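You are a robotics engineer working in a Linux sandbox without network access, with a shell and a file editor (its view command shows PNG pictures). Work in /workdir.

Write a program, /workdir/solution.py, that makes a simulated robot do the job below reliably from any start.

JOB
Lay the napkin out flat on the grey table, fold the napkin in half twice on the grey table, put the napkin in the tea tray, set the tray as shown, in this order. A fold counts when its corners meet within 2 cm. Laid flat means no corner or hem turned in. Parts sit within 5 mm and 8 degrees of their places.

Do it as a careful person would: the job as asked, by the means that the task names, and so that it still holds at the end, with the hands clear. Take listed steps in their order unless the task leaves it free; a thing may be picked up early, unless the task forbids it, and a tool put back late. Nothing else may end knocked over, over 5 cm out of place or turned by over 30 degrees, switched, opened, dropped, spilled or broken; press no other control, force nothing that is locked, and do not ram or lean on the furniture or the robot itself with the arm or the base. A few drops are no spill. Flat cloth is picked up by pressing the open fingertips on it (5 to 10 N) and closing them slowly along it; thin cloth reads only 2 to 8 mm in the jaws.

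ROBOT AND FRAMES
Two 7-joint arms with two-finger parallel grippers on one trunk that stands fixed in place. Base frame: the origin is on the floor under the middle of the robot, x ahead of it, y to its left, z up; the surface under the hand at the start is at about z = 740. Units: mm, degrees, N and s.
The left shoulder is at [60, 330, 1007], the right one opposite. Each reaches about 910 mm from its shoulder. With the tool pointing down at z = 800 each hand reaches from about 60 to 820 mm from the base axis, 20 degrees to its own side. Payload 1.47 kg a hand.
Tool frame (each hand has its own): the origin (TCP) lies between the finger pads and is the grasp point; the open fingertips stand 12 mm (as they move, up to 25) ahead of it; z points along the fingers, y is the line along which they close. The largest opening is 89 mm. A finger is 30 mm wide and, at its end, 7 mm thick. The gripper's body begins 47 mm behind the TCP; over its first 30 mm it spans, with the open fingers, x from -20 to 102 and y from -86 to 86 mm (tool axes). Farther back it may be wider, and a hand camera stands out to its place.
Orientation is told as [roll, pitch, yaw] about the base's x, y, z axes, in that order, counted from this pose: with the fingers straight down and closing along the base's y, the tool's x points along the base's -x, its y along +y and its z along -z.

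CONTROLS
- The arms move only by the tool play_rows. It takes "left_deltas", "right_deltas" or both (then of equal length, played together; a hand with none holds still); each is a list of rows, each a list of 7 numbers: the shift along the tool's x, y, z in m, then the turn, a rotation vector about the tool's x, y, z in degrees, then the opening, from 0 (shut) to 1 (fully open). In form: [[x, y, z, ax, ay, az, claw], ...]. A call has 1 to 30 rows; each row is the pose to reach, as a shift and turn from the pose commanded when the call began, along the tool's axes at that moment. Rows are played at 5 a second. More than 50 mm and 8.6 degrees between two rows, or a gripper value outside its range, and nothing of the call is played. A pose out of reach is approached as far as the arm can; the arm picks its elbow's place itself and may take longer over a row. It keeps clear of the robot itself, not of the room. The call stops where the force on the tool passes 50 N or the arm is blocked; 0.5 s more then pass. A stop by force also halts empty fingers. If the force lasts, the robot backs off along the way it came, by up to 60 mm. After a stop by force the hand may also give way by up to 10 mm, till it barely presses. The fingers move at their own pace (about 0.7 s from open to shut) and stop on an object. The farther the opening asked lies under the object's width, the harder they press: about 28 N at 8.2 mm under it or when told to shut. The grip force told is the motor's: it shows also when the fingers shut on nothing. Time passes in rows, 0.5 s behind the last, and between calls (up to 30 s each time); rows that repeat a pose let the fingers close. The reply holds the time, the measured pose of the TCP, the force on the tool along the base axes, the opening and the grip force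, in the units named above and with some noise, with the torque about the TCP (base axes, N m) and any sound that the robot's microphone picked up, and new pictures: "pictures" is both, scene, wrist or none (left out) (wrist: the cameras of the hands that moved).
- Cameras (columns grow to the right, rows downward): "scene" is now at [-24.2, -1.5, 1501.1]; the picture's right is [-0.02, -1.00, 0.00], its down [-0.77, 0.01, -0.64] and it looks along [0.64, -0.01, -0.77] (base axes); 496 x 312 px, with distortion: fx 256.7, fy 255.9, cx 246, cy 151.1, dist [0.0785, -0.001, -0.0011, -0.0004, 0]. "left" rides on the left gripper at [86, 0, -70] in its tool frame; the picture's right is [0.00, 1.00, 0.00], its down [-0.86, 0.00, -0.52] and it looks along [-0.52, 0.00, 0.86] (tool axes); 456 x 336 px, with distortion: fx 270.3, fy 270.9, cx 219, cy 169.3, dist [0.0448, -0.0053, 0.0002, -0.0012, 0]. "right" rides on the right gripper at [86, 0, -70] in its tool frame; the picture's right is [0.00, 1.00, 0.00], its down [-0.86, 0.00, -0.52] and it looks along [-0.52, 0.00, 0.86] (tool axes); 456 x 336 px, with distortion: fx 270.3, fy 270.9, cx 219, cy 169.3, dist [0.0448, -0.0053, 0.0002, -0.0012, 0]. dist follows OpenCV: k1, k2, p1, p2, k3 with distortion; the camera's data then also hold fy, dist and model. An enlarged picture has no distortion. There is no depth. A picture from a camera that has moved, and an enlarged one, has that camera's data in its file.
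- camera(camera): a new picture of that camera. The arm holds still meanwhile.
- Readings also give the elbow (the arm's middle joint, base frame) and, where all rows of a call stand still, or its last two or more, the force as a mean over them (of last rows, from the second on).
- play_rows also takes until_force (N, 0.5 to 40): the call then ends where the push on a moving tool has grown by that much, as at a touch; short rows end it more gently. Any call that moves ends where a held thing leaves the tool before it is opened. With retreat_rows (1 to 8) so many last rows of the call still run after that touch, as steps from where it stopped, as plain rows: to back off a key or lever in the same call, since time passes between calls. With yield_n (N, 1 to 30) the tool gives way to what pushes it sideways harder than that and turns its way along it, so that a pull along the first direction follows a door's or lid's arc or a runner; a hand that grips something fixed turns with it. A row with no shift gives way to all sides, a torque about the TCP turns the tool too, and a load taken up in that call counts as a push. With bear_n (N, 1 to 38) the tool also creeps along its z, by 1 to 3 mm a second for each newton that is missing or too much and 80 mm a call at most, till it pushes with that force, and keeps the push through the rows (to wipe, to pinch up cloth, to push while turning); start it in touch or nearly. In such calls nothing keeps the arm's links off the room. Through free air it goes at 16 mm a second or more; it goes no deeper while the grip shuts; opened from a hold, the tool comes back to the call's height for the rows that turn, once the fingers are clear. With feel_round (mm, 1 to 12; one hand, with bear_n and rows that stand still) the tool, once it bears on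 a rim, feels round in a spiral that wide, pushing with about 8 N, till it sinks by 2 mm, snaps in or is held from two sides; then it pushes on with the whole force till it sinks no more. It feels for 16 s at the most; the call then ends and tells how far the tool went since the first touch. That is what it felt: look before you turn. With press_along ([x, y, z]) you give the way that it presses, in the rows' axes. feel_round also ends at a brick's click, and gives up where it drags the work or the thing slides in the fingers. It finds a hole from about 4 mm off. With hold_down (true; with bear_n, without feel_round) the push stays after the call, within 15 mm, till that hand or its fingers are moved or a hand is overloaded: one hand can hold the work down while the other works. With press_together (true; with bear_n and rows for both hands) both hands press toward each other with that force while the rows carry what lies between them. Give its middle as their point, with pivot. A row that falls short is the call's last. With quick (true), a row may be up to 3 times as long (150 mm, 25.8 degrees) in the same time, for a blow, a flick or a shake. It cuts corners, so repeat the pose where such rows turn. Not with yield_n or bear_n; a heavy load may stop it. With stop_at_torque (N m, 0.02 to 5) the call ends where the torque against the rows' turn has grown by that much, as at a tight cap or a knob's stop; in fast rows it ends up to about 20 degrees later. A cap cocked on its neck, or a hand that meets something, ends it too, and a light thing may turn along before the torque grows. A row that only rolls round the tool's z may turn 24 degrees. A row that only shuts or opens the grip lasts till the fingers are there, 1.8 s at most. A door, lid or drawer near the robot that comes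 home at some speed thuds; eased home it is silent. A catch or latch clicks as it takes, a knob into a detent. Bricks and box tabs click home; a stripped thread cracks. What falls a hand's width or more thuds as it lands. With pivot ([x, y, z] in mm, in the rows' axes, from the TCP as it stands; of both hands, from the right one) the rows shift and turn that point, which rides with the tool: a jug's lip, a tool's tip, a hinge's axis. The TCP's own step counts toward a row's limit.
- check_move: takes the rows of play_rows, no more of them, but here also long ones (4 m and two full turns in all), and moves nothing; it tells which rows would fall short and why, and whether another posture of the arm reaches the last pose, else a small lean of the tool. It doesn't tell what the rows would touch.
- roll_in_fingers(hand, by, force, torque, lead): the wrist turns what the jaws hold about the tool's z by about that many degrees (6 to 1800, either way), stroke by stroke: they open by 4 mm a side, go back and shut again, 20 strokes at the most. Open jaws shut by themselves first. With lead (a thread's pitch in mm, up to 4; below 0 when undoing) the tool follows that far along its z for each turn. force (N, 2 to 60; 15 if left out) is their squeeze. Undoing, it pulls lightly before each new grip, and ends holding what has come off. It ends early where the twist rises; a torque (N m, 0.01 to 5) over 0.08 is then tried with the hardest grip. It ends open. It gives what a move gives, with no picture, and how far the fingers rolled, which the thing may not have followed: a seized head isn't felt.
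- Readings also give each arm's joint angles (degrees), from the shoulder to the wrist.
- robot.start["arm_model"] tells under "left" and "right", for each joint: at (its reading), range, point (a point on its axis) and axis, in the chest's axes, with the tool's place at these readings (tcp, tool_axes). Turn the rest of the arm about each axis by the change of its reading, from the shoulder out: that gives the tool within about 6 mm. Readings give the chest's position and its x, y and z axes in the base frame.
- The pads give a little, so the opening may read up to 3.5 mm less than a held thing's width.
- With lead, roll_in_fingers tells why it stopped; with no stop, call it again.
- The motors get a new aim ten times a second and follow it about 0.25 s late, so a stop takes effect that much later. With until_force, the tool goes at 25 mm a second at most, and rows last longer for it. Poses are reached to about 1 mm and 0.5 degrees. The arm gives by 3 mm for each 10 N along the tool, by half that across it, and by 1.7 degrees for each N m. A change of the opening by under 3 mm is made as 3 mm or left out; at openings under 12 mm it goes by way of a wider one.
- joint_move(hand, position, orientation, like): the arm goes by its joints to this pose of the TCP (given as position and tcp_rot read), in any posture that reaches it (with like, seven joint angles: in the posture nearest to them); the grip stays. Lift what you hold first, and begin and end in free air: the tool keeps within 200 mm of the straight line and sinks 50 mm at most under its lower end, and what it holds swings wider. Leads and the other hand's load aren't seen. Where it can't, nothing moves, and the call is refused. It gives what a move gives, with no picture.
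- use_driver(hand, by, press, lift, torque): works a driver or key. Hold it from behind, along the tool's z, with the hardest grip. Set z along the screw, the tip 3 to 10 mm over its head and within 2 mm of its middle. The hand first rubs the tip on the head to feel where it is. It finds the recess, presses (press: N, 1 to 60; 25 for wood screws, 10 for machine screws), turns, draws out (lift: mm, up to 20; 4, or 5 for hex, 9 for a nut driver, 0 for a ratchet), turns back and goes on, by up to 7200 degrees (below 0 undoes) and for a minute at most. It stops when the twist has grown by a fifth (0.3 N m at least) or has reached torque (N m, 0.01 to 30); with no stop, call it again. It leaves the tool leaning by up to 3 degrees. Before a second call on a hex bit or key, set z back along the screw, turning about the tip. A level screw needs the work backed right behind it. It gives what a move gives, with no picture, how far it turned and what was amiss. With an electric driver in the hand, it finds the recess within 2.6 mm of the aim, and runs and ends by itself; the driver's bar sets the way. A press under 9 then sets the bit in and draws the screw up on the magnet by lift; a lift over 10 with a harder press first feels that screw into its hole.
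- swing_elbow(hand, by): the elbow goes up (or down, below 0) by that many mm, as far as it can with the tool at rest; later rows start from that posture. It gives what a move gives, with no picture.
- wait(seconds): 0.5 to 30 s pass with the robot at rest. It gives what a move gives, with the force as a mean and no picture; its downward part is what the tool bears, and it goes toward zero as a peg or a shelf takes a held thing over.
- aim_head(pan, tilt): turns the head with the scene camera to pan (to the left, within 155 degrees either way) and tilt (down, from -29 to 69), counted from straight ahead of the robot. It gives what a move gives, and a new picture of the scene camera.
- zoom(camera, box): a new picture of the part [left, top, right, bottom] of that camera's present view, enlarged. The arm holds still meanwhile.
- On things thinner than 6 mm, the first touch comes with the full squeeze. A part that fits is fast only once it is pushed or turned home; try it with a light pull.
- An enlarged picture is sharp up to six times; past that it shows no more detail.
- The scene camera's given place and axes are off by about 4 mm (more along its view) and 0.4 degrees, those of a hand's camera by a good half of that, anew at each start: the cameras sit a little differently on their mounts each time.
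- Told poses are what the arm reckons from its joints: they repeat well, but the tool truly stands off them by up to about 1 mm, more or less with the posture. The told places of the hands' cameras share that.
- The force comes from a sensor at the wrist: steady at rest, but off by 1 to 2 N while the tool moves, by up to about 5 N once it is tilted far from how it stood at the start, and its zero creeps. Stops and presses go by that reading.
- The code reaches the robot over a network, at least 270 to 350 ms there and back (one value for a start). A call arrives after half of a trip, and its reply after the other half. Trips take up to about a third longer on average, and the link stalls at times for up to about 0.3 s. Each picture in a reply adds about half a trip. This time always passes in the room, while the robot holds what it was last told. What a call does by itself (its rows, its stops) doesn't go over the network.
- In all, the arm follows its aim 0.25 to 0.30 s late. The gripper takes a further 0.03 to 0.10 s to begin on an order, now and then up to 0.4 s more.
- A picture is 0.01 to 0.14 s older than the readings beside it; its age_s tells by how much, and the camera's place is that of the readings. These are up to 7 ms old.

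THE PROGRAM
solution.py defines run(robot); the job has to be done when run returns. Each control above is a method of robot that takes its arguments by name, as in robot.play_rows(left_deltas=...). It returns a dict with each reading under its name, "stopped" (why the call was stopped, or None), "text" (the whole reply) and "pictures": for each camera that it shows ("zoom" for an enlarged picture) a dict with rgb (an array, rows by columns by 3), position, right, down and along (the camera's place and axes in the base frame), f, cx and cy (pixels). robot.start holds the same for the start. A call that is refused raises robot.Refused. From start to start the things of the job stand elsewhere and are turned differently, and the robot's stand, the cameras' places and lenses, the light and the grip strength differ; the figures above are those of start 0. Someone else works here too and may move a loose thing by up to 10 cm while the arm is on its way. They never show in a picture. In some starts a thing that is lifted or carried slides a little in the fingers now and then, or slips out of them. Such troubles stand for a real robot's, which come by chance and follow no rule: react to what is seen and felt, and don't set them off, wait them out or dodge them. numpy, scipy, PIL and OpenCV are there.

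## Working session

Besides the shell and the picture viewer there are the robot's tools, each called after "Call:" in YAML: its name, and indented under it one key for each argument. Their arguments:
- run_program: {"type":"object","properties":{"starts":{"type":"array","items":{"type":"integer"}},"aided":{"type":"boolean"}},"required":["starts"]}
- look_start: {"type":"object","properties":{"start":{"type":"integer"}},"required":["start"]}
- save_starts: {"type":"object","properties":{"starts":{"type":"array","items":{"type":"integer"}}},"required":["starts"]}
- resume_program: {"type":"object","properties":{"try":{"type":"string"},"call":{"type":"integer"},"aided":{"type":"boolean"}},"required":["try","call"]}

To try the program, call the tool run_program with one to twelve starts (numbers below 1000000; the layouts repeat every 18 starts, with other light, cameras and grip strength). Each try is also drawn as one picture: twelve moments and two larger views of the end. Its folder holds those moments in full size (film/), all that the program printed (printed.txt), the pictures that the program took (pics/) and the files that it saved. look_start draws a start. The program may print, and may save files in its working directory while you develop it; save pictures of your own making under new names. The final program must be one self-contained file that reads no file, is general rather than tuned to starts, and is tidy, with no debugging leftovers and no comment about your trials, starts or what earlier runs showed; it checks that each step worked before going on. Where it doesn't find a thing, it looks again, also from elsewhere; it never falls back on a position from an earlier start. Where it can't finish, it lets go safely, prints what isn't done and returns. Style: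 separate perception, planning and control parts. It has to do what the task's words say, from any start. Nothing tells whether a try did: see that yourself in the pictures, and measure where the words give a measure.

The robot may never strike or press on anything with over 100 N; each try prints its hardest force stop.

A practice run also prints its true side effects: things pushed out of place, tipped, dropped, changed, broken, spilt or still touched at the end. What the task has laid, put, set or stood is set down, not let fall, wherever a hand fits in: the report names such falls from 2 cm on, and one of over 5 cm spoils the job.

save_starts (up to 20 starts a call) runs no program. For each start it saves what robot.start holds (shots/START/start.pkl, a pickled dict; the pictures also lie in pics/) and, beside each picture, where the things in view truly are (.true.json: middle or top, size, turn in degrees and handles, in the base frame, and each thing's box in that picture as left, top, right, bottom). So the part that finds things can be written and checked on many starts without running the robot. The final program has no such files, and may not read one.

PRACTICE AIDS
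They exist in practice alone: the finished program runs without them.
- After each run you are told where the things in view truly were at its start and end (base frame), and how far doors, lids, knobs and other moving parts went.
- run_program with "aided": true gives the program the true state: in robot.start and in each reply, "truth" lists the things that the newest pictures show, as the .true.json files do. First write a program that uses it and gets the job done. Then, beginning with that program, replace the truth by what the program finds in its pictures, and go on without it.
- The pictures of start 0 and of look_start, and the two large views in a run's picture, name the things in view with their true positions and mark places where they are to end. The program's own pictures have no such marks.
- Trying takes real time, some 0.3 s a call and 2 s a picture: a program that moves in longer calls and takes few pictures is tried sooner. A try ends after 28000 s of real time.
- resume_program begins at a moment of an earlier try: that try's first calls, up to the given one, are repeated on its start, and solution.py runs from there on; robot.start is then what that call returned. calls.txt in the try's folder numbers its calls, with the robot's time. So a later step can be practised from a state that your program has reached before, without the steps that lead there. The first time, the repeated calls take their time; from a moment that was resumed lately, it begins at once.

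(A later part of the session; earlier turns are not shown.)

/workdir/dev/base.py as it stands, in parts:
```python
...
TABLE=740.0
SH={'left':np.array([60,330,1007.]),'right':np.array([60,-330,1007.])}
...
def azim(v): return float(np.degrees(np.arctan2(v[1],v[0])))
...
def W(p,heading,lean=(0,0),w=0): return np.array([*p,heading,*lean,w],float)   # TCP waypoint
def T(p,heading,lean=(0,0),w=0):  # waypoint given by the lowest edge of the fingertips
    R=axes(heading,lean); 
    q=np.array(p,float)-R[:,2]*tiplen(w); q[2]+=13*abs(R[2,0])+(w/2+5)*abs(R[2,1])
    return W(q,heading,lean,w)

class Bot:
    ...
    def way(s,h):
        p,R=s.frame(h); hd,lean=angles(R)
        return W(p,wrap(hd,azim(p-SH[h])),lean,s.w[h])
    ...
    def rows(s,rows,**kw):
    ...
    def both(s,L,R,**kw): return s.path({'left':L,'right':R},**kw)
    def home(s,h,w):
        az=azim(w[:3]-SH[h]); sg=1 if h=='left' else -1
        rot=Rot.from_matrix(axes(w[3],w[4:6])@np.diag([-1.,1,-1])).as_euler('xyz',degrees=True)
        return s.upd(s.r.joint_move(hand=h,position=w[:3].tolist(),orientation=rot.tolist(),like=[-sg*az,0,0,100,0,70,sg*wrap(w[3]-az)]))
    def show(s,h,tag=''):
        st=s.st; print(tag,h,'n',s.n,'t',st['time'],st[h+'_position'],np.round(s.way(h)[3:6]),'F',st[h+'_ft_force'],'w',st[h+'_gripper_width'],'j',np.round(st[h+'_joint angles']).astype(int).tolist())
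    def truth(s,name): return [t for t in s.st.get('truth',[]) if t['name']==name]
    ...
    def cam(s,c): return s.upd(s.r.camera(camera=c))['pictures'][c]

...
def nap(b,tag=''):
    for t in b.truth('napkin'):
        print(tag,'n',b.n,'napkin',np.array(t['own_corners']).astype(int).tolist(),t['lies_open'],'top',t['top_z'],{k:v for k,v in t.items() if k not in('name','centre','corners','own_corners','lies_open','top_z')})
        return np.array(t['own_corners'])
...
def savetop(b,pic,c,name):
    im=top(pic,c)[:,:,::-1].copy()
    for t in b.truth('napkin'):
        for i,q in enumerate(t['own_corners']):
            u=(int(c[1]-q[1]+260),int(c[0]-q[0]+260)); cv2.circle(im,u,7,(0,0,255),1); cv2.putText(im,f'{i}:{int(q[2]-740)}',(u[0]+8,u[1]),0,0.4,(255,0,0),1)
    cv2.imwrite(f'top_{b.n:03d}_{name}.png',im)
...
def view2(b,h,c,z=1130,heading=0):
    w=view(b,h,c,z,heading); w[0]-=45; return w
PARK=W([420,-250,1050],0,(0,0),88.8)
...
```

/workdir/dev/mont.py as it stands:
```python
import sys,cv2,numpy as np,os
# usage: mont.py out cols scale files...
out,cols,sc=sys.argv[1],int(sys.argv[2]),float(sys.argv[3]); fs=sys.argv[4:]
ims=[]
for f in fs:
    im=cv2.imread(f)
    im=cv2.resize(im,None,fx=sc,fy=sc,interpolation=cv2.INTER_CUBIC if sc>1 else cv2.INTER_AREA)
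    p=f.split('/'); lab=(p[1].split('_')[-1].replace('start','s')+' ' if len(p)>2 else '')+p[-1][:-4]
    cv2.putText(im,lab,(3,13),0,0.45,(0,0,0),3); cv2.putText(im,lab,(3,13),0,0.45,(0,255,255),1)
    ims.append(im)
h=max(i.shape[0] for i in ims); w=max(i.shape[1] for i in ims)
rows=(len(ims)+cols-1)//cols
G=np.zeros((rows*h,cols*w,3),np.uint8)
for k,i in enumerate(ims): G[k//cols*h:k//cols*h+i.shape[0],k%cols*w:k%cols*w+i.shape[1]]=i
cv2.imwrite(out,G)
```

Call:
resume_program:
  try: "runs/008_start1"
  call: 21
  aided: true

```text
start 1: the program ran to its end; ended at 91 s after 12 calls; force stops 0; side effects: none; picture: runs/009_start1/film.png
truly, at the start (base frame, mm): napkin middle [562.0, 254.0, 758.0], its own corners [[488.0, 256.0, 741.0], [553.0, 337.0, 747.0], [694.0, 296.0, 741.0], [535.0, 155.0, 741.0]], 33% lying open; grey table top [700.0, -185.0, 740.0], turned 90.0 degrees; tea tray top [642.0, -423.0, 745.0], turned -92.0 degrees; tea tray middle [644.0, -373.0, 749.0], turned -92.0 degrees; red saucer middle [444.0, -207.0, 756.0], turned -89.0 degrees; green tea beaker middle [446.0, -354.0, 774.0], turned -89.0 degrees; red saucer middle [445.0, -282.0, 756.0], turned -89.0 degrees; green tea beaker middle [447.0, -422.0, 774.0], turned -89.0 degrees; copper tea caddy middle [456.0, -545.0, 774.0], turned 178.0 degrees; cup board middle [446.0, -346.0, 744.0], turned -89.0 degrees
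truly, at the end (base frame, mm): napkin middle [572.0, 161.0, 741.0], its own corners [[421.0, 18.0, 741.0], [437.0, 309.0, 741.0], [705.0, 298.0, 741.0], [711.0, 27.0, 741.0]], 95% lying open; grey table top [700.0, -185.0, 740.0], turned 90.0 degrees; tea tray top [642.0, -423.0, 745.0], turned -92.0 degrees; tea tray middle [644.0, -373.0, 749.0], turned -92.0 degrees; red saucer middle [444.0, -207.0, 756.0], turned -89.0 degrees; green tea beaker middle [446.0, -354.0, 774.0], turned -89.0 degrees; red saucer middle [445.0, -282.0, 756.0], turned -89.0 degrees; green tea beaker middle [447.0, -422.0, 774.0], turned -89.0 degrees; copper tea caddy middle [456.0, -545.0, 774.0], turned 178.0 degrees; cup board middle [446.0, -346.0, 744.0], turned -89.0 degrees
 n 0 napkin [[421, 17, 741], [441, 309, 741], [705, 297, 741], [711, 27, 741]] 0.94 top 754.0 {}
pinch left n 4 t 68.4 [445.3, 294.4, 765.6] [-94.   0.  -0.] F [-1.5, 0.2, 8.9] w 0.0 j [122, -18, -120, 145, -33, 30, -65]
pinch right n 7 t 79.4 [435.3, 31.3, 765.8] [86.  0. -0.] F [-0.7, -1.5, 7.0] w 1.3 j [23, 29, 22, 116, -18, 38, -30]
 n 8 napkin [[421, 18, 741], [437, 309, 741], [705, 298, 741], [711, 27, 741]] 0.95 top 754.0 {}
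NOTE 9 right hand out of reach, approached as far as the arm can: row 14 (row 14: the arm is stretched; short by 13.0 mm and 0.0 degrees)
 n 9 napkin [[421, 18, 741], [437, 309, 741], [705, 298, 741], [711, 27, 741]] 0.95 top 754.0 {}
NOTE 10 right hand out of reach, approached as far as the arm can: row 1 (row 1: the arm is stretched; short by 9.0 mm and 0.0 degrees)
 n 12 napkin [[421, 18, 741], [437, 309, 741], [705, 298, 741], [711, 27, 741]] 0.95 top 754.0 {}
```

```bash
cd /workdir; d=$(ls -d runs/* | tail -1); python3 dev/mont.py tmp/a.png 4 0.7 $(ls $d/pics/*{left,right}.png | sort | tail -9 | head -8); python3 dev/mont.py tmp/b.png 4 1 $d/top*.png
```

```text
(no output)
```

View /workdir/tmp/a.png

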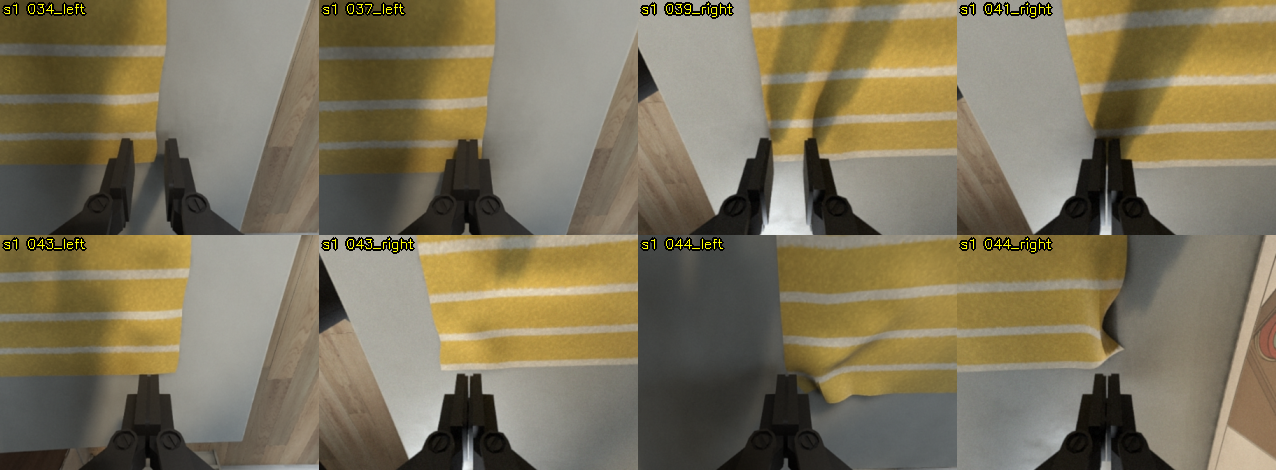

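View /workdir/tmp/b.png

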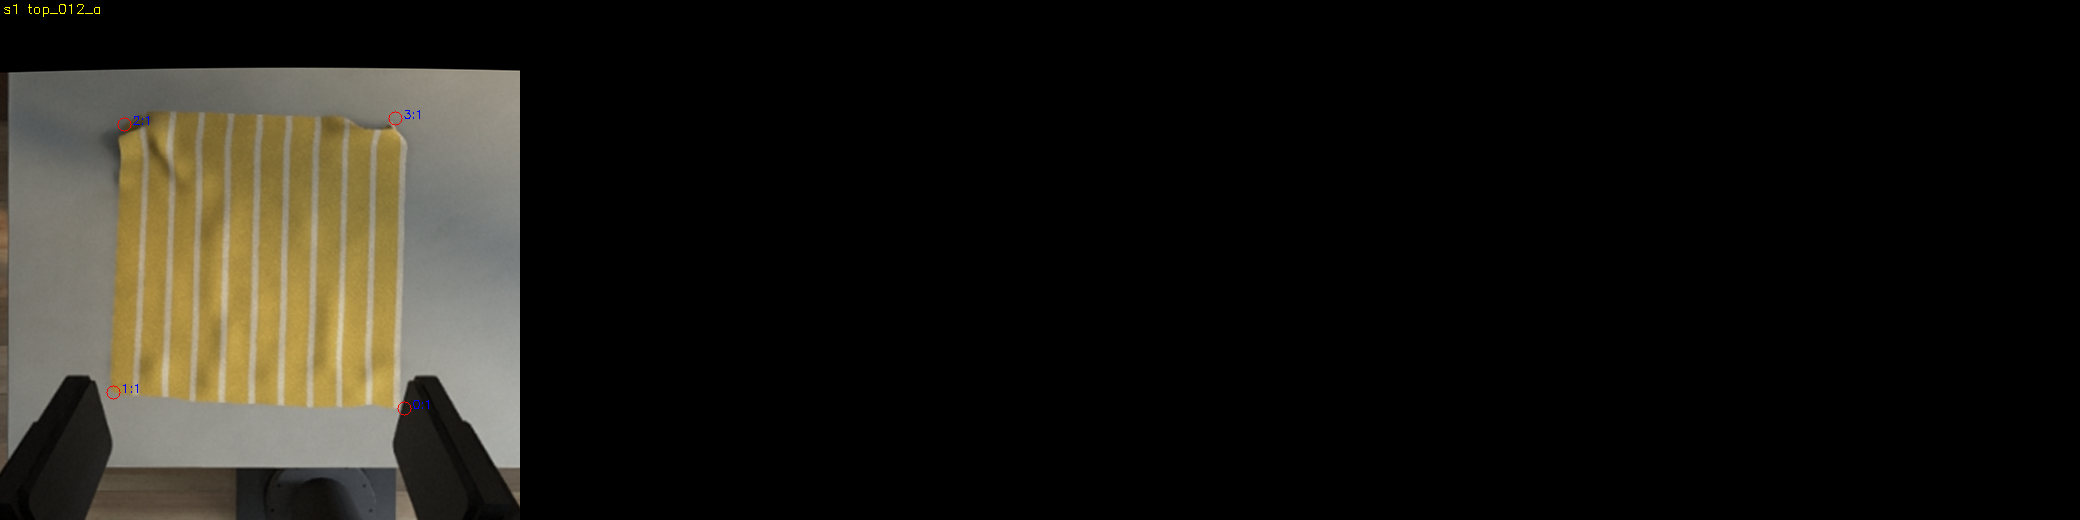

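```bash
cd /workdir; cat > dev/e1.py <<'E'
def run(robot):
    b=Bot(robot)
    C=nap(b); c=C.mean(0)[:2]
    e=(C[1]-C[0])[:2]; e/=np.linalg.norm(e); n=np.array([e[1],-e[0]]); a=azim(e)
    tests=[((26,22,6),(30,26,6)),((24,40,6),(30,40,6)),((32,26,6),(26,22,10)),((20,40,10),(24,60,6))]
    for (dl,wl,f),(dr,wr,f2) in tests:
        C=np.array(b.truth('napkin')[0]['own_corners'])
        pL=C[1][:2]-14*e+n*(dl-wl/2); pR=C[0][:2]+14*e+n*(dr-wr/2)
        print('test',(dl,wl,f),(dr,wr,f2))
        def pair(s,z,w=(0,0),ln=0): return T([*(pL+n*s),TABLE+z],a,ln*n,w[0]),T([*(pR+n*s),TABLE+z],a+180,ln*n,w[1])
        def mv(ws,**k): return b.both([w[0] for w in ws],[w[1] for w in ws],**k)
        mv([pair(0,60,(wl,wr)),pair(0,6,(wl,wr)),pair(0,3,(wl,wr))])
        for h,w,ff in (('left',wl,f),('right',wr,f2)):
            q=b.way(h); rows=[]
            for ww in [w]*5+list(np.linspace(w,0,8))+[0]*2:
                r=q.copy(); r[6]=ww; rows.append(r)
            b.rows({h:rows},bear_n=ff); b.show(h,'pinch')
        mv([pair(10,50)],pictures='wrist'); nap(b); print('   w',b.st['left_gripper_width'],b.st['right_gripper_width'])
        mv([pair(0,6),pair(0,6,(40,40)),pair(0,6,(40,40)),pair(0,50,(40,40))],step=15); b.cam('left')
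E
cat dev/base.py dev/e1.py > solution.py
```

```text
(no output)
```

Call:
resume_program:
  try: "runs/008_start1"
  call: 21
  aided: true

```text
start 1: the program ran to its end; ended at 130 s after 24 calls; force stops 0; side effects: none; picture: runs/010_start1/film.png
truly, at the start (base frame, mm): napkin middle [562.0, 254.0, 758.0], its own corners [[488.0, 256.0, 741.0], [553.0, 337.0, 747.0], [694.0, 296.0, 741.0], [535.0, 155.0, 741.0]], 33% lying open; grey table top [700.0, -185.0, 740.0], turned 90.0 degrees; tea tray top [642.0, -423.0, 745.0], turned -92.0 degrees; tea tray middle [644.0, -373.0, 749.0], turned -92.0 degrees; red saucer middle [444.0, -207.0, 756.0], turned -89.0 degrees; green tea beaker middle [446.0, -354.0, 774.0], turned -89.0 degrees; red saucer middle [445.0, -282.0, 756.0], turned -89.0 degrees; green tea beaker middle [447.0, -422.0, 774.0], turned -89.0 degrees; copper tea caddy middle [456.0, -545.0, 774.0], turned 178.0 degrees; cup board middle [446.0, -346.0, 744.0], turned -89.0 degrees
truly, at the end (base frame, mm): napkin middle [520.0, 161.0, 743.0], its own corners [[374.0, 27.0, 741.0], [430.0, 295.0, 743.0], [662.0, 301.0, 743.0], [654.0, 15.0, 741.0]], 89% lying open; tea tray top [642.0, -423.0, 745.0], turned -92.0 degrees; tea tray middle [644.0, -373.0, 749.0], turned -92.0 degrees; red saucer middle [444.0, -207.0, 756.0], turned -89.0 degrees; green tea beaker middle [446.0, -354.0, 774.0], turned -89.0 degrees; red saucer middle [445.0, -282.0, 756.0], turned -89.0 degrees; green tea beaker middle [447.0, -422.0, 774.0], turned -89.0 degrees; copper tea caddy middle [456.0, -545.0, 774.0], turned 178.0 degrees; cup board middle [446.0, -346.0, 744.0], turned -89.0 degrees
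 n 0 napkin [[421, 17, 741], [441, 309, 741], [705, 297, 741], [711, 27, 741]] 0.94 top 754.0 {}
test (26, 22, 6) (30, 26, 6)
pinch left n 2 t 66.9 [457.2, 293.0, 765.6] [86.  0. -0.] F [0.1, -0.2, 5.8] w 0.0 j [32, 11, -25, 144, 11, 26, 84]
pinch right n 3 t 72.2 [440.0, 32.7, 765.8] [-94.   0.   0.] F [-0.8, 0.2, 6.3] w 0.8 j [20, 30, 25, 115, -20, 38, 151]
 n 4 napkin [[440, 8, 785], [432, 288, 741], [708, 293, 741], [700, 12, 741]] 0.91 top 790.0 {}
   w 0.0 0.8
test (24, 40, 6) (30, 40, 6)
pinch left n 8 t 83.1 [437.2, 274.0, 766.0] [86.  0. -0.] F [-0.1, 0.0, 6.1] w 1.5 j [34, 8, -24, 148, 8, 25, 88]
pinch right n 9 t 88.6 [444.2, 21.1, 765.8] [-94.   0.   0.] F [-0.2, -0.2, 5.0] w 2.0 j [19, 30, 24, 116, -19, 38, 150]
 n 10 napkin [[450, 4, 797], [443, 290, 785], [691, 295, 743], [690, 10, 741]] 0.86 top 797.0 {}
   w 1.5 2.0
test (32, 26, 6) (26, 22, 10)
pinch left n 14 t 104.3 [453.0, 269.3, 766.3] [86. -0.  0.] F [-1.0, -0.2, 7.2] w 2.4 j [33, 11, -23, 144, 9, 27, 88]
pinch right n 15 t 108.5 [424.4, 24.8, 765.6] [-93.   0.   0.] F [-2.1, 0.1, 10.1] w 0.0 j [20, 28, 25, 119, -19, 36, 151]
 n 16 napkin [[398, 29, 742], [455, 288, 787], [680, 305, 743], [683, 19, 741]] 0.85 top 813.0 {}
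   w 2.4 0.0
test (20, 40, 10) (24, 60, 6)
pinch left n 20 t 119.8 [440.3, 276.6, 765.8] [86.  1.  0.] F [1.0, -0.6, 9.8] w 2.0 j [32, 8, -23, 148, 8, 24, 89]
pinch right n 21 t 125.0 [393.2, 40.3, 765.9] [-94.   0.   0.] F [0.2, 0.4, 6.0] w 2.0 j [22, 26, 26, 122, -19, 36, 155]
 n 22 napkin [[399, 26, 786], [445, 294, 792], [662, 301, 743], [654, 15, 741]] 0.85 top 815.0 {}
   w 2.0 2.0
```

```bash
cd /workdir; d=$(ls -d runs/* | tail -1); python3 dev/mont.py tmp/a.png 3 0.7 $(ls $d/pics/*{left,right}.png | sort | tail -12); head -30 $d/printed.txt | cut -c1-150
```

```text
 n 0 napkin [[421, 17, 741], [441, 309, 741], [705, 297, 741], [711, 27, 741]] 0.94 top 754.0 {}
test (26, 22, 6) (30, 26, 6)
pinch left n 2 t 66.9 [457.2, 293.0, 765.6] [86.  0. -0.] F [0.1, -0.2, 5.8] w 0.0 j [32, 11, -25, 144, 11, 26, 84]
pinch right n 3 t 72.2 [440.0, 32.7, 765.8] [-94.   0.   0.] F [-0.8, 0.2, 6.3] w 0.8 j [20, 30, 25, 115, -20, 38, 151]
 n 4 napkin [[440, 8, 785], [432, 288, 741], [708, 293, 741], [700, 12, 741]] 0.91 top 790.0 {}
   w 0.0 0.8
test (24, 40, 6) (30, 40, 6)
pinch left n 8 t 83.1 [437.2, 274.0, 766.0] [86.  0. -0.] F [-0.1, 0.0, 6.1] w 1.5 j [34, 8, -24, 148, 8, 25, 88]
pinch right n 9 t 88.6 [444.2, 21.1, 765.8] [-94.   0.   0.] F [-0.2, -0.2, 5.0] w 2.0 j [19, 30, 24, 116, -19, 38, 150]
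 n 10 napkin [[450, 4, 797], [443, 290, 785], [691, 295, 743], [690, 10, 741]] 0.86 top 797.0 {}
   w 1.5 2.0
test (32, 26, 6) (26, 22, 10)
pinch left n 14 t 104.3 [453.0, 269.3, 766.3] [86. -0.  0.] F [-1.0, -0.2, 7.2] w 2.4 j [33, 11, -23, 144, 9, 27, 88]
pinch right n 15 t 108.5 [424.4, 24.8, 765.6] [-93.   0.   0.] F [-2.1, 0.1, 10.1] w 0.0 j [20, 28, 25, 119, -19, 36, 151]
 n 16 napkin [[398, 29, 742], [455, 288, 787], [680, 305, 743], [683, 19, 741]] 0.85 top 813.0 {}
   w 2.4 0.0
test (20, 40, 10) (24, 60, 6)
pinch left n 20 t 119.8 [440.3, 276.6, 765.8] [86.  1.  0.] F [1.0, -0.6, 9.8] w 2.0 j [32, 8, -23, 148, 8, 24, 89]
pinch right n 21 t 125.0 [393.2, 40.3, 765.9] [-94.   0.   0.] F [0.2, 0.4, 6.0] w 2.0 j [22, 26, 26, 122, -19, 36, 155]
 n 22 napkin [[399, 26, 786], [445, 294, 792], [662, 301, 743], [654, 15, 741]] 0.85 top 815.0 {}
   w 2.0 2.0
```

View /workdir/tmp/a.png

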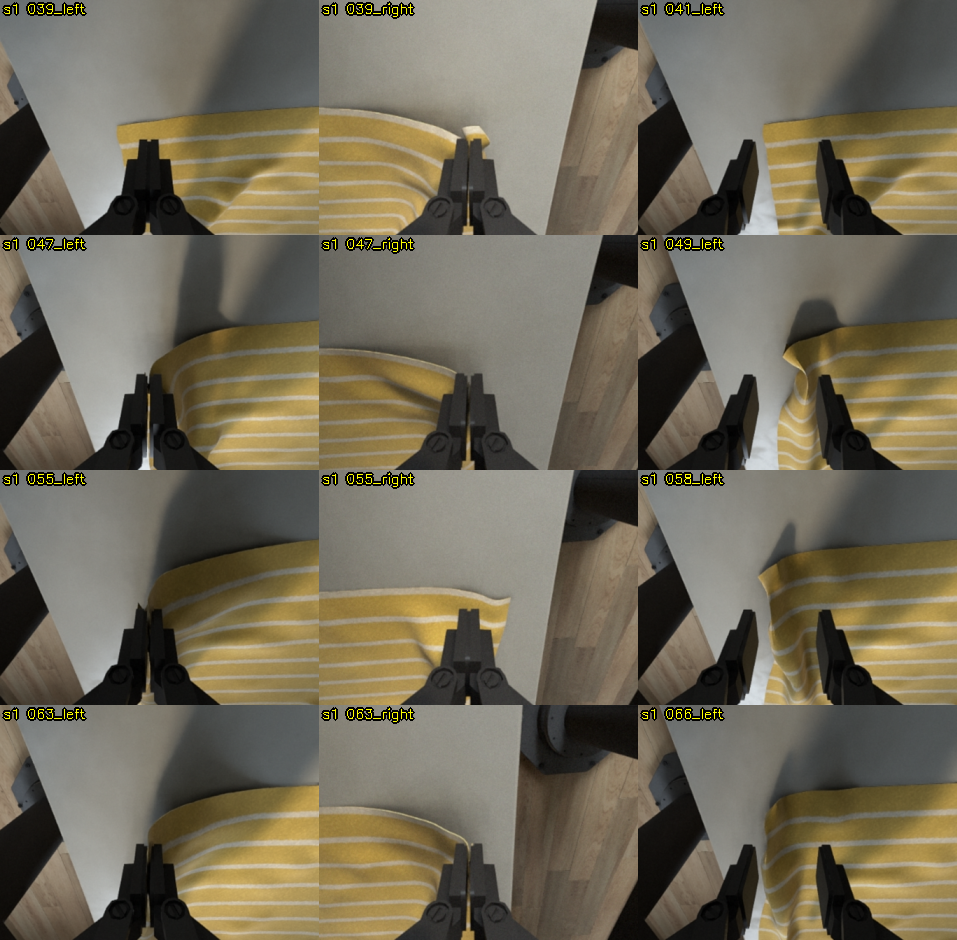

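```bash
cd /workdir; cat >> dev/base.py <<'E'
def close_on(b,h,force=6,n=8):
    q=b.way(h); rows=[]; w=q[6]
    for ww in [w]*4+list(np.linspace(w,0,n))+[0]*1:
        r=q.copy(); r[6]=ww; rows.append(r)
    b.rows({h:rows},bear_n=force); b.show(h,'pinch')
def mv2(b,ws,**k): return b.both([w[0] for w in ws],[w[1] for w in ws],**k)
E
cat > dev/e1.py <<'E'
def run(robot):
    b=Bot(robot)
    C=nap(b); c=C.mean(0)[:2]
    e=(C[1]-C[0])[:2]; e/=np.linalg.norm(e); n=np.array([e[1],-e[0]]); a=azim(e)
    w=40; d=22
    pL=C[1][:2]-14*e+n*(d-w/2); pR=C[0][:2]+14*e+n*(d-w/2)
    def pair(s,z,w=0,ln=0): return T([*(pL+n*s),TABLE+z],a+180,ln*n,w),T([*(pR+n*s),TABLE+z],a,ln*n,w)
    mv2(b,[pair(0,60,w),pair(0,6,w),pair(0,3,w)])
    close_on(b,'left'); close_on(b,'right')
    mv2(b,[pair(20,40)],pictures='wrist'); nap(b)
    mv2(b,[pair(100,100),pair(180,95),pair(275,25,0,10),pair(280,15,0,10)],step=25,pictures='wrist'); nap(b)
    mv2(b,[pair(280,15,40,10),pair(280,15,40,10)],step=15,pictures='wrist'); nap(b)
    mv2(b,[pair(280,100,40,10)],step=15)
    b.both([view2(b,'left',c)],[PARK])
    savetop(b,b.cam('left'),c,'a'); nap(b)
E
cat dev/base.py dev/e1.py > solution.py
```

```text
(no output)
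```

Call:
resume_program:
  try: "runs/008_start1"
  call: 21
  aided: true

```text
start 1: the program ran to its end; ended at 82 s after 9 calls; force stops 0; side effects: none; picture: runs/011_start1/film.png
truly, at the start (base frame, mm): napkin middle [562.0, 254.0, 758.0], its own corners [[488.0, 256.0, 741.0], [553.0, 337.0, 747.0], [694.0, 296.0, 741.0], [535.0, 155.0, 741.0]], 33% lying open; grey table top [700.0, -185.0, 740.0], turned 90.0 degrees; tea tray top [642.0, -423.0, 745.0], turned -92.0 degrees; tea tray middle [644.0, -373.0, 749.0], turned -92.0 degrees; red saucer middle [444.0, -207.0, 756.0], turned -89.0 degrees; green tea beaker middle [446.0, -354.0, 774.0], turned -89.0 degrees; red saucer middle [445.0, -282.0, 756.0], turned -89.0 degrees; green tea beaker middle [447.0, -422.0, 774.0], turned -89.0 degrees; copper tea caddy middle [456.0, -545.0, 774.0], turned 178.0 degrees; cup board middle [446.0, -346.0, 744.0], turned -89.0 degrees
truly, at the end (base frame, mm): napkin middle [657.0, 160.0, 742.0], its own corners [[736.0, 7.0, 745.0], [736.0, 290.0, 748.0], [705.0, 305.0, 741.0], [705.0, 27.0, 741.0]], 54% lying open; grey table top [700.0, -185.0, 740.0], turned 90.0 degrees; tea tray top [642.0, -423.0, 745.0], turned -92.0 degrees; tea tray middle [644.0, -373.0, 749.0], turned -92.0 degrees; red saucer middle [444.0, -207.0, 756.0], turned -89.0 degrees; green tea beaker middle [446.0, -354.0, 774.0], turned -89.0 degrees; red saucer middle [445.0, -282.0, 756.0], turned -89.0 degrees; green tea beaker middle [447.0, -422.0, 774.0], turned -89.0 degrees; copper tea caddy middle [456.0, -545.0, 774.0], turned 178.0 degrees; cup board middle [446.0, -346.0, 744.0], turned -89.0 degrees
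 n 0 napkin [[421, 17, 741], [441, 309, 741], [705, 297, 741], [711, 27, 741]] 0.94 top 754.0 {}
pinch left n 2 t 64.1 [444.7, 294.6, 766.4] [-94.   1.   0.] F [0.2, 0.0, 7.3] w 1.5 j [123, -17, -121, 145, -32, 29, -66]
pinch right n 3 t 69.0 [425.8, 32.6, 765.9] [86.  0.  0.] F [0.8, 0.0, 5.7] w 2.0 j [23, 28, 22, 118, -17, 37, -29]
 n 4 napkin [[441, 26, 776], [461, 303, 778], [704, 307, 743], [688, 22, 741]] 0.89 top 791.0 {}
 n 5 napkin [[705, 9, 758], [723, 286, 755], [705, 305, 742], [706, 27, 741]] 0.45 top 773.0 {}
 n 6 napkin [[736, 7, 745], [736, 290, 748], [705, 305, 741], [705, 27, 741]] 0.54 top 755.0 {}
 n 9 napkin [[736, 7, 745], [736, 290, 748], [705, 305, 741], [705, 27, 741]] 0.54 top 755.0 {}
```

```bash
cd /workdir; d=$(ls -d runs/* | tail -1); python3 dev/mont.py tmp/a.png 4 0.7 $(ls $d/pics/*{left,right}.png | sort | tail -7 ) $d/top*png
```

```text
(no output)
```

View /workdir/tmp/a.png

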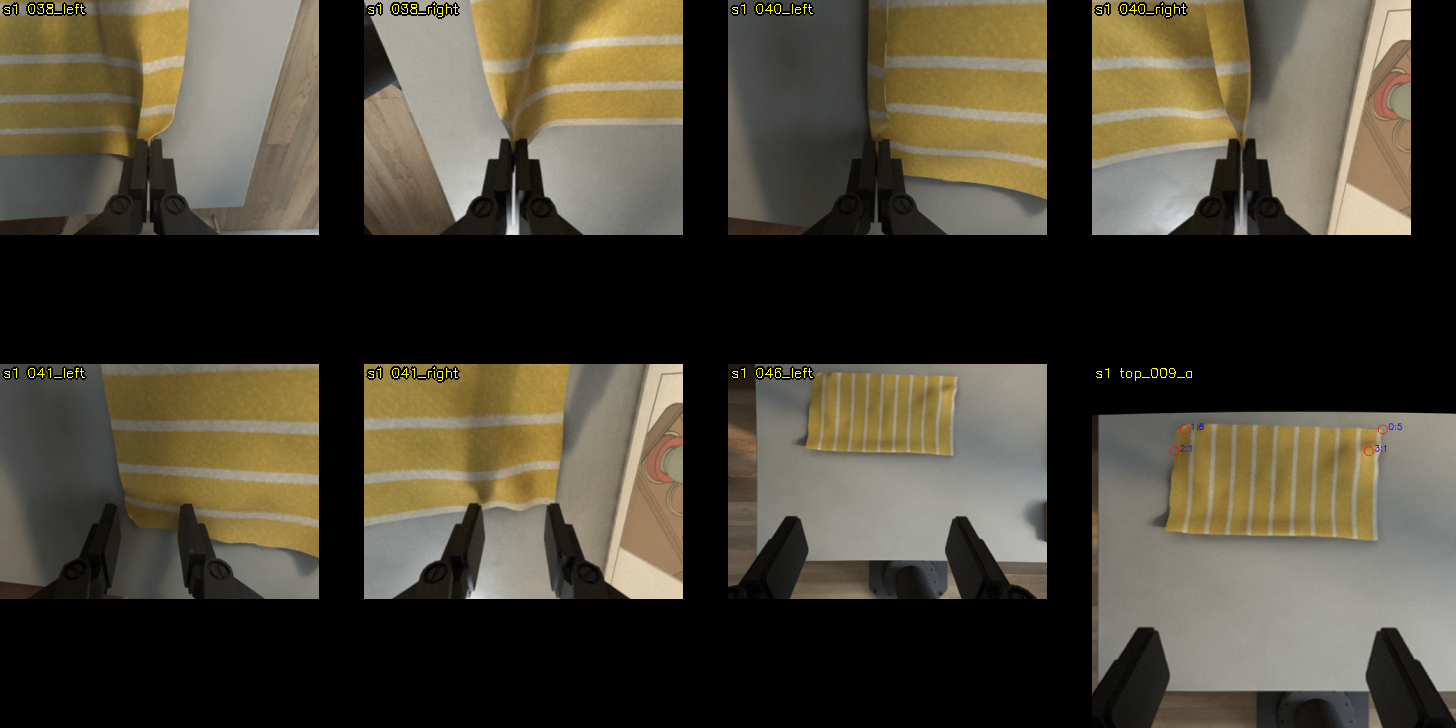

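```bash
cd /workdir; cat >> dev/base.py <<'E'
def near_pair(C):
    i=np.argsort(C[:,0])[:2]; i=i[np.argsort(-C[i,1])]; j=np.argsort(C[:,0])[2:]; j=j[np.argsort(-C[j,1])]
    return C[i[0],:2],C[i[1],:2],C[j[0],:2],C[j[1],:2]
def look(b,c):
    b.both([view2(b,'left',c+[20,0],1150)],[PARK]); savetop(b,b.cam('left'),c,'a'); return nap(b)
E
cat > dev/e1.py <<'E'
def run(robot):
    b=Bot(robot); x0=365; cy=-185
    C=nap(b); c=C.mean(0)[:2]
    w=40; d=20
    def grab(C):
        L,R,FL,FR=near_pair(C)
        e=L-R; e/=np.linalg.norm(e); n=np.array([e[1],-e[0]]); a=azim(e)
        pL=L-14*e+n*(d-w/2); pR=R+14*e+n*(d-w/2)
        def pair(s,z,w=0,ln=0): return T([*(pL+n*s),TABLE+z],a+180,ln*n,w),T([*(pR+n*s),TABLE+z],a,ln*n,w)
        mv2(b,[pair(0,60,w),pair(0,6,w),pair(0,3,w)])
        close_on(b,'left'); close_on(b,'right')
        return pair,np.linalg.norm(pL-pR)/2
    pair,hw=grab(C)
    ym=cy+300
    def pr(u,z,w=0,ln=0,hw=hw): return T([x0+u,ym+hw,TABLE+z],-90,(ln,0),w),T([x0+u,ym-hw,TABLE+z],90,(ln,0),w)
    mv2(b,[pair(20,60),pr(100,250),pr(-50,320),pr(-50,200),pr(0,120),pr(150,50),pr(300,20,0,10),pr(305,15,0,10)],step=35); nap(b); b.show('left'); b.show('right')
    mv2(b,[pr(305,15,40,10),pr(305,15,40,10),pr(305,100,40,10)],step=15)
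    c=np.array([x0+170,ym]); C=look(b,c)
    pair,hw=grab(C)
    mv2(b,[pair(20,40),pair(100,100),pair(180,95),pair(265,25,0,10),pair(270,15,0,10)],step=25); nap(b)
    mv2(b,[pair(270,15,40,10),pair(270,15,40,10),pair(270,100,40,10)],step=15)
    C=look(b,c)
E
cat dev/base.py dev/e1.py > solution.py
```

```text
(no output)
```

Call:
resume_program:
  try: "runs/008_start1"
  call: 21
  aided: true

```text
start 1: the program ran to its end; ended at 117 s after 15 calls; force stops 0; side effects: none; picture: runs/012_start1/film.png
truly, at the start (base frame, mm): napkin middle [562.0, 254.0, 758.0], its own corners [[488.0, 256.0, 741.0], [553.0, 337.0, 747.0], [694.0, 296.0, 741.0], [535.0, 155.0, 741.0]], 33% lying open; grey table top [700.0, -185.0, 740.0], turned 90.0 degrees; tea tray top [642.0, -423.0, 745.0], turned -92.0 degrees; tea tray middle [644.0, -373.0, 749.0], turned -92.0 degrees; red saucer middle [444.0, -207.0, 756.0], turned -89.0 degrees; green tea beaker middle [446.0, -354.0, 774.0], turned -89.0 degrees; red saucer middle [445.0, -282.0, 756.0], turned -89.0 degrees; green tea beaker middle [447.0, -422.0, 774.0], turned -89.0 degrees; copper tea caddy middle [456.0, -545.0, 774.0], turned 178.0 degrees; cup board middle [446.0, -346.0, 744.0], turned -89.0 degrees
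truly, at the end (base frame, mm): napkin middle [640.0, 156.0, 742.0], its own corners [[671.0, 2.0, 747.0], [686.0, 285.0, 743.0], [711.0, 293.0, 743.0], [688.0, 7.0, 743.0]], 46% lying open; grey table top [700.0, -185.0, 740.0], turned 90.0 degrees; tea tray top [642.0, -423.0, 745.0], turned -92.0 degrees; tea tray middle [644.0, -373.0, 749.0], turned -92.0 degrees; red saucer middle [444.0, -207.0, 756.0], turned -89.0 degrees; green tea beaker middle [446.0, -354.0, 774.0], turned -89.0 degrees; red saucer middle [445.0, -282.0, 756.0], turned -89.0 degrees; green tea beaker middle [447.0, -422.0, 774.0], turned -89.0 degrees; copper tea caddy middle [456.0, -545.0, 774.0], turned 178.0 degrees; cup board middle [446.0, -346.0, 744.0], turned -89.0 degrees
 n 0 napkin [[421, 17, 741], [441, 309, 741], [705, 297, 741], [711, 27, 741]] 0.94 top 754.0 {}
pinch left n 2 t 64.7 [442.1, 294.4, 765.5] [-94.   1.   0.] F [-1.0, 0.2, 6.0] w 0.0 j [122, -17, -120, 146, -32, 29, -65]
pinch right n 3 t 74.2 [423.6, 32.7, 765.7] [86.  0.  0.] F [0.1, -0.6, 5.3] w 0.0 j [23, 28, 22, 118, -17, 36, -29]
 n 5 napkin [[412, 20, 741], [435, 309, 741], [710, 299, 741], [703, 18, 741]] 0.97 top 753.0 {}
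 left n 5 t 82.4 [664.9, 248.7, 778.4] [-90.   9.  -0.] F [-0.2, -0.1, 0.1] w 0.0 j [151, -46, -136, 101, -47, 42, -53]
 right n 5 t 82.4 [664.2, -19.5, 777.1] [90.  9. -0.] F [0.0, 0.0, -0.1] w 0.0 j [18, 49, 15, 80, -22, 46, -48]
 n 8 napkin [[412, 20, 741], [435, 309, 741], [710, 299, 741], [703, 18, 741]] 0.97 top 753.0 {}
pinch left n 10 t 97.0 [436.8, 296.5, 765.7] [-95.   0.   0.] F [-0.3, -0.4, 6.3] w 1.5 j [144, -9, -141, 148, -15, 25, -79]
pinch right n 11 t 106.5 [414.3, 34.9, 765.9] [86.  1.  0.] F [0.5, -0.8, 6.3] w 2.0 j [26, 27, 20, 120, -16, 36, -28]
 n 12 napkin [[680, 2, 751], [699, 283, 749], [711, 293, 741], [688, 7, 744]] 0.46 top 764.0 {}
 n 15 napkin [[671, 2, 747], [686, 285, 743], [711, 293, 743], [688, 7, 743]] 0.46 top 757.0 {}
```

```bash
cd /workdir; d=$(ls -d runs/* | tail -1); python3 dev/mont.py tmp/a.png 2 1 $d/top*png; tail -1 $d/calls.txt
```

```text
36 117.2 s camera
```

View /workdir/tmp/a.png

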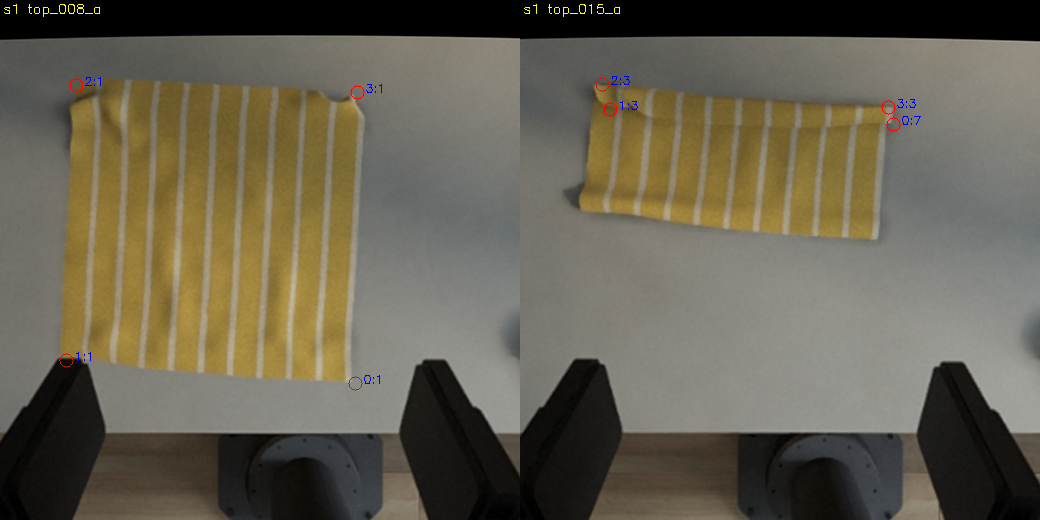

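```bash
cd /workdir; cat >> dev/base.py <<'E'
def close_both(b,force=7,n=6):
    rows={}
    for h in SH:
        q=b.way(h); w=q[6]; rows[h]=[np.r_[q[:6],ww] for ww in [w]*4+list(np.linspace(w,0,n))[1:]]
    t=b.st['time']; b.rows(rows,bear_n=force)
    return b.st['left_gripper_width'],b.st['right_gripper_width'],round(b.st['time']-t,1),b.st['left_ft_force'][2],b.st['right_ft_force'][2]
def tc(b): return np.array(b.truth('napkin')[0]['own_corners'])
E
cat > dev/e1.py <<'E'
def run(robot):
    b=Bot(robot); x0=365; cy=-185; ym=cy+300
    def grab(C,d,w):
        L,R,FL,FR=near_pair(C)
        e=L-R; e/=np.linalg.norm(e); n=np.array([e[1],-e[0]]); a=azim(e)
        pL=L-14*e+n*(d-w/2); pR=R+14*e+n*(d-w/2)
        def pair(s,z,w=0,ln=0): return T([*(pL+n*s),TABLE+z],a+180,ln*n,w),T([*(pR+n*s),TABLE+z],a,ln*n,w)
        mv2(b,[pair(0,60,w),pair(0,6,w),pair(0,2,w)])
        print(' pinch',d,w,close_both(b))
        return pair,np.linalg.norm(pL-pR)/2
    rel={'plain15':[(0,15,0),(0,15,40),(0,15,40),(0,80,40)],
         'wipe4':[(0,5,0),(0,5,0),(8,4,20),(8,4,20),(35,4,20),(45,40,20),(45,80,20)],
         'plain28':[(0,28,0),(0,28,40),(0,28,40),(0,80,40)],
         'wipe8':[(0,8,0),(0,8,0),(8,8,20),(8,8,20),(35,8,20),(45,40,20),(45,80,20)]}
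    for name,d,w in [('wipe4',26,40),('wipe8',26,40),('plain28',26,40),('plain15',26,40),('wipe4',30,30),('wipe8',30,30)]:
        b.home('left',W([480,280,900],-90,(0,0),b.w['left']))
        pair,hw=grab(tc(b),d,w)
        def pr(u,z,w=0,ln=0,hw=hw): return T([x0+u,ym+hw,TABLE+z],-90,(ln,0),w),T([x0+u,ym-hw,TABLE+z],90,(ln,0),w)
        mv2(b,[pair(20,60),pr(100,250),pr(-40,320),pr(-40,200),pr(0,120),pr(150,50),pr(290,25,0,10)],step=40)
        C=tc(b); L,R,FL,FR=near_pair(C); print(' held',(C[np.argsort(-C[:,0])[:2]]-[x0+290,ym,765]).tolist())
        mv2(b,[pr(295+s,z,w,10) for s,z,w in rel[name]],step=12)
        c=np.array([x0+170,ym]); b.both([view2(b,'left',c+[20,0],1150)],[W([480,-150,900],90,(0,0),40)]); savetop(b,b.cam('left'),c,name)
        C=tc(b); print(name,b.n,(C[np.argsort(-C[:,0])]-[x0+295,ym,740]).astype(int).tolist(),b.truth('napkin')[0]['lies_open'],b.truth('napkin')[0]['top_z'])
E
cat dev/base.py dev/e1.py > solution.py
```

```text
(no output)
```

Call:
resume_program:
  try: "runs/008_start1"
  call: 21
  aided: true

```text
start 1: the program ran to its end; ended at 204 s after 43 calls; force stops 6, the hardest at 63 N; side effects: none; picture: runs/013_start1/film.png
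truly, at the start (base frame, mm): napkin middle [562.0, 254.0, 758.0], its own corners [[488.0, 256.0, 741.0], [553.0, 337.0, 747.0], [694.0, 296.0, 741.0], [535.0, 155.0, 741.0]], 33% lying open; grey table top [700.0, -185.0, 740.0], turned 90.0 degrees; tea tray top [642.0, -423.0, 745.0], turned -92.0 degrees; tea tray middle [644.0, -373.0, 749.0], turned -92.0 degrees; red saucer middle [444.0, -207.0, 756.0], turned -89.0 degrees; green tea beaker middle [446.0, -354.0, 774.0], turned -89.0 degrees; red saucer middle [445.0, -282.0, 756.0], turned -89.0 degrees; green tea beaker middle [447.0, -422.0, 774.0], turned -89.0 degrees; copper tea caddy middle [456.0, -545.0, 774.0], turned 178.0 degrees; cup board middle [446.0, -346.0, 744.0], turned -89.0 degrees
truly, at the end (base frame, mm): napkin middle [481.0, 179.0, 741.0], its own corners [[337.0, 169.0, 666.0], [450.0, 166.0, 758.0], [683.0, 197.0, 753.0], [414.0, 213.0, 749.0]], 52% lying open; grey table top [700.0, -185.0, 740.0], turned 90.0 degrees; tea tray top [642.0, -423.0, 745.0], turned -92.0 degrees; tea tray middle [644.0, -373.0, 749.0], turned -92.0 degrees; red saucer middle [444.0, -207.0, 756.0], turned -89.0 degrees; green tea beaker middle [446.0, -354.0, 774.0], turned -89.0 degrees; red saucer middle [445.0, -282.0, 756.0], turned -89.0 degrees; green tea beaker middle [447.0, -422.0, 774.0], turned -89.0 degrees; copper tea caddy middle [456.0, -545.0, 774.0], turned 178.0 degrees; tea tray leaflet middle [892.0, -109.0, 873.0], turned -87.0 degrees; cup board middle [446.0, -346.0, 744.0], turned -89.0 degrees
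e tool passed its limit at 63 N (the readings are from after the stop) (hand on the other arm); the commanded pose is now the measured one
 pinch 26 40 (0.0, 0.0, 8.3, 7.6, 5.8)
 held [[-23.0, 153.0, -8.0], [-219.0, 124.0, -24.0]]
STOPPED 20 stopped in row 7 (left hand): the force on the tool passed its limit at 62 N (the readings are from after the stop) (hand on the other arm); the commanded pose is now the measured one
plain28 21 [[-28, 153, 17], [-224, 124, 1], [-270, 276, 1], [-314, 103, -123]] 0.57 776.0
 pinch 26 40 (1.5, 0.0, 8.2, 7.2, 8.0)
 held [[-38.0, 156.0, -8.0], [-236.0, 130.0, -24.0]]
STOPPED 27 stopped in row 7 (left hand): the force on the tool passed its limit at 57 N (the readings are from after the stop) (hand on the other arm); the commanded pose is now the measured one
plain15 28 [[-43, 156, 17], [-241, 130, 1], [-272, 296, 1], [-327, 117, -137]] 0.57 769.0
 pinch 30 30 (2.0, 0.0, 8.4, 7.6, 7.1)
 held [[-1.0, 90.0, -7.0], [-211.0, 50.0, -7.0]]
STOPPED 34 stopped in row 7 (left hand): the force on the tool passed its limit at 56 N (the readings are from after the stop) (hand on the other arm); the commanded pose is now the measured one
wipe4 35 [[23, 82, 13], [-210, 51, 18], [-246, 98, 9], [-323, 54, -74]] 0.52 760.0
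NOTE 37 left hand out of reach, approached as far as the arm can: row 7 (row 7: the arm would meet the other arm; short by 9.0 mm and 4.0 degrees)
NOTE 37 right hand out of reach, approached as far as the arm can: row 7 (row 7: the arm would meet the other arm; short by 12.0 mm and 2.0 degrees)
 pinch 30 30 (0.0, 0.0, 3.5, 3.4, -3.1)
STOPPED 39 stopped in row 1 (left hand): the arm was blocked (hand on the other arm); the commanded pose is now the measured one
NOTE 39 left hand out of reach, approached as far as the arm can: row 1 (row 1: the arm would meet the other arm; short by 10.0 mm and 3.0 degrees)
NOTE 39 right hand out of reach, approached as far as the arm can: row 1 (row 1: the arm would meet the other arm; short by 12.0 mm and 3.0 degrees)
 held [[28.0, 82.0, -12.0], [-205.0, 51.0, -7.0]]
NOTE 40 left hand out of reach, approached as far as the arm can: row 13 (row 13: the arm would meet the other arm; short by 14.0 mm and 3.0 degrees)
STOPPED 42 stopped in row 6 (right hand): the force on the tool passed its limit at 56 N (the readings are from after the stop) (hand on the other arm); the commanded pose is now the measured one
wipe8 43 [[23, 82, 13], [-210, 51, 18], [-246, 98, 9], [-323, 54, -74]] 0.52 760.0
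```

```bash
cd /workdir; d=$(ls -d runs/* | tail -1); python3 dev/mont.py tmp/a.png 3 0.8 $d/top*png; tail -1 $d/calls.txt
```

```text
64 203.6 s camera
```

View /workdir/tmp/a.png

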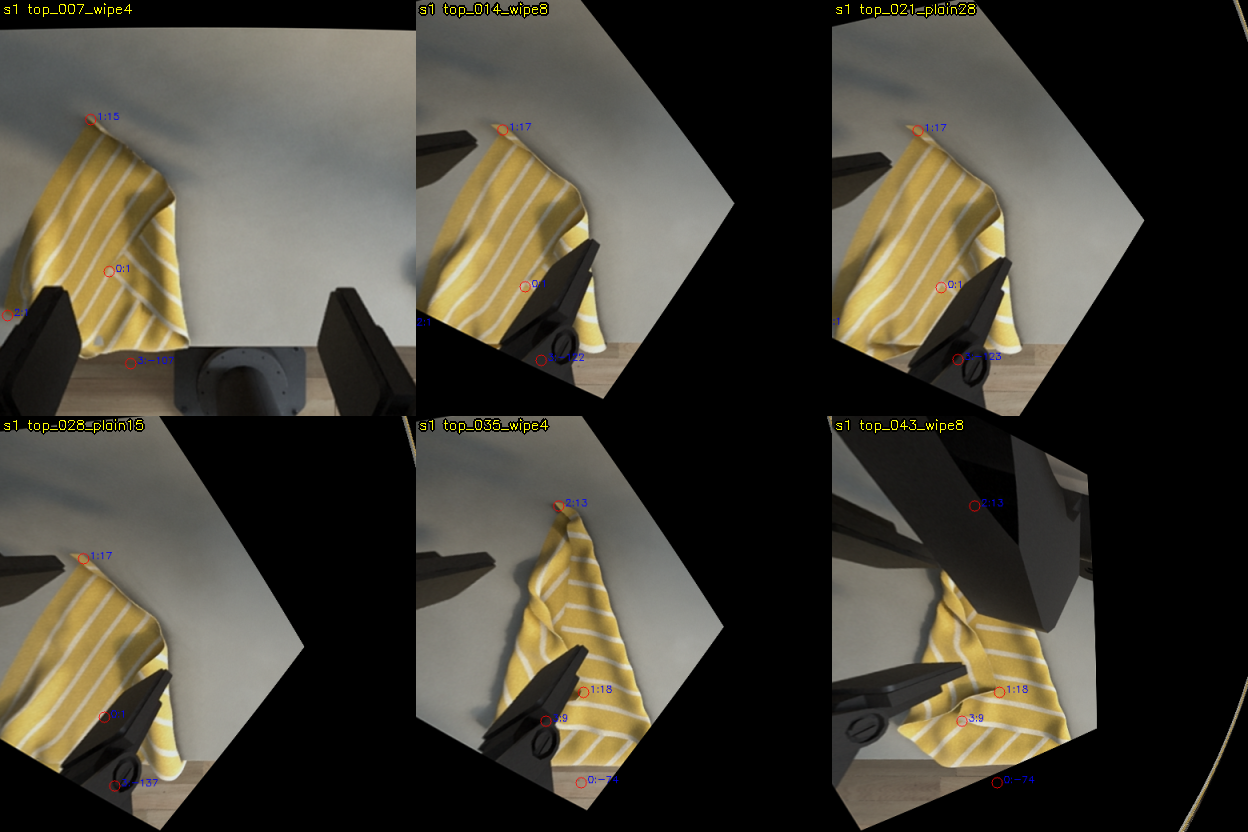

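```bash
cd /workdir; head -5 runs/013_start1/printed.txt | cut -c1-200; python3 - <<'E'
import cv2,numpy as np
a=cv2.imread('runs/007_start1/pics/028_zoom.png'); b=cv2.imread('runs/008_start1/pics/027_zoom.png')
cv2.imwrite('tmp/a.png',np.hstack([cv2.resize(b[:150,50:400],None,fx=3,fy=3,interpolation=cv2.INTER_CUBIC)]))
E
```

```text
 pinch 26 40 (2.0, 0.0, 3.7, 6.5, 6.7)
 held [[-3.0, 148.0, -5.0], [-184.0, 129.0, -17.0]]
wipe4 7 [[-14, 147, 15], [-204, 124, 1], [-259, 251, 1], [-319, 97, -107]] 0.57 783.0
 pinch 26 40 (0.0, 0.0, 4.1, 9.3, 6.3)
 held [[-22.0, 152.0, -8.0], [-218.0, 124.0, -24.0]]
```

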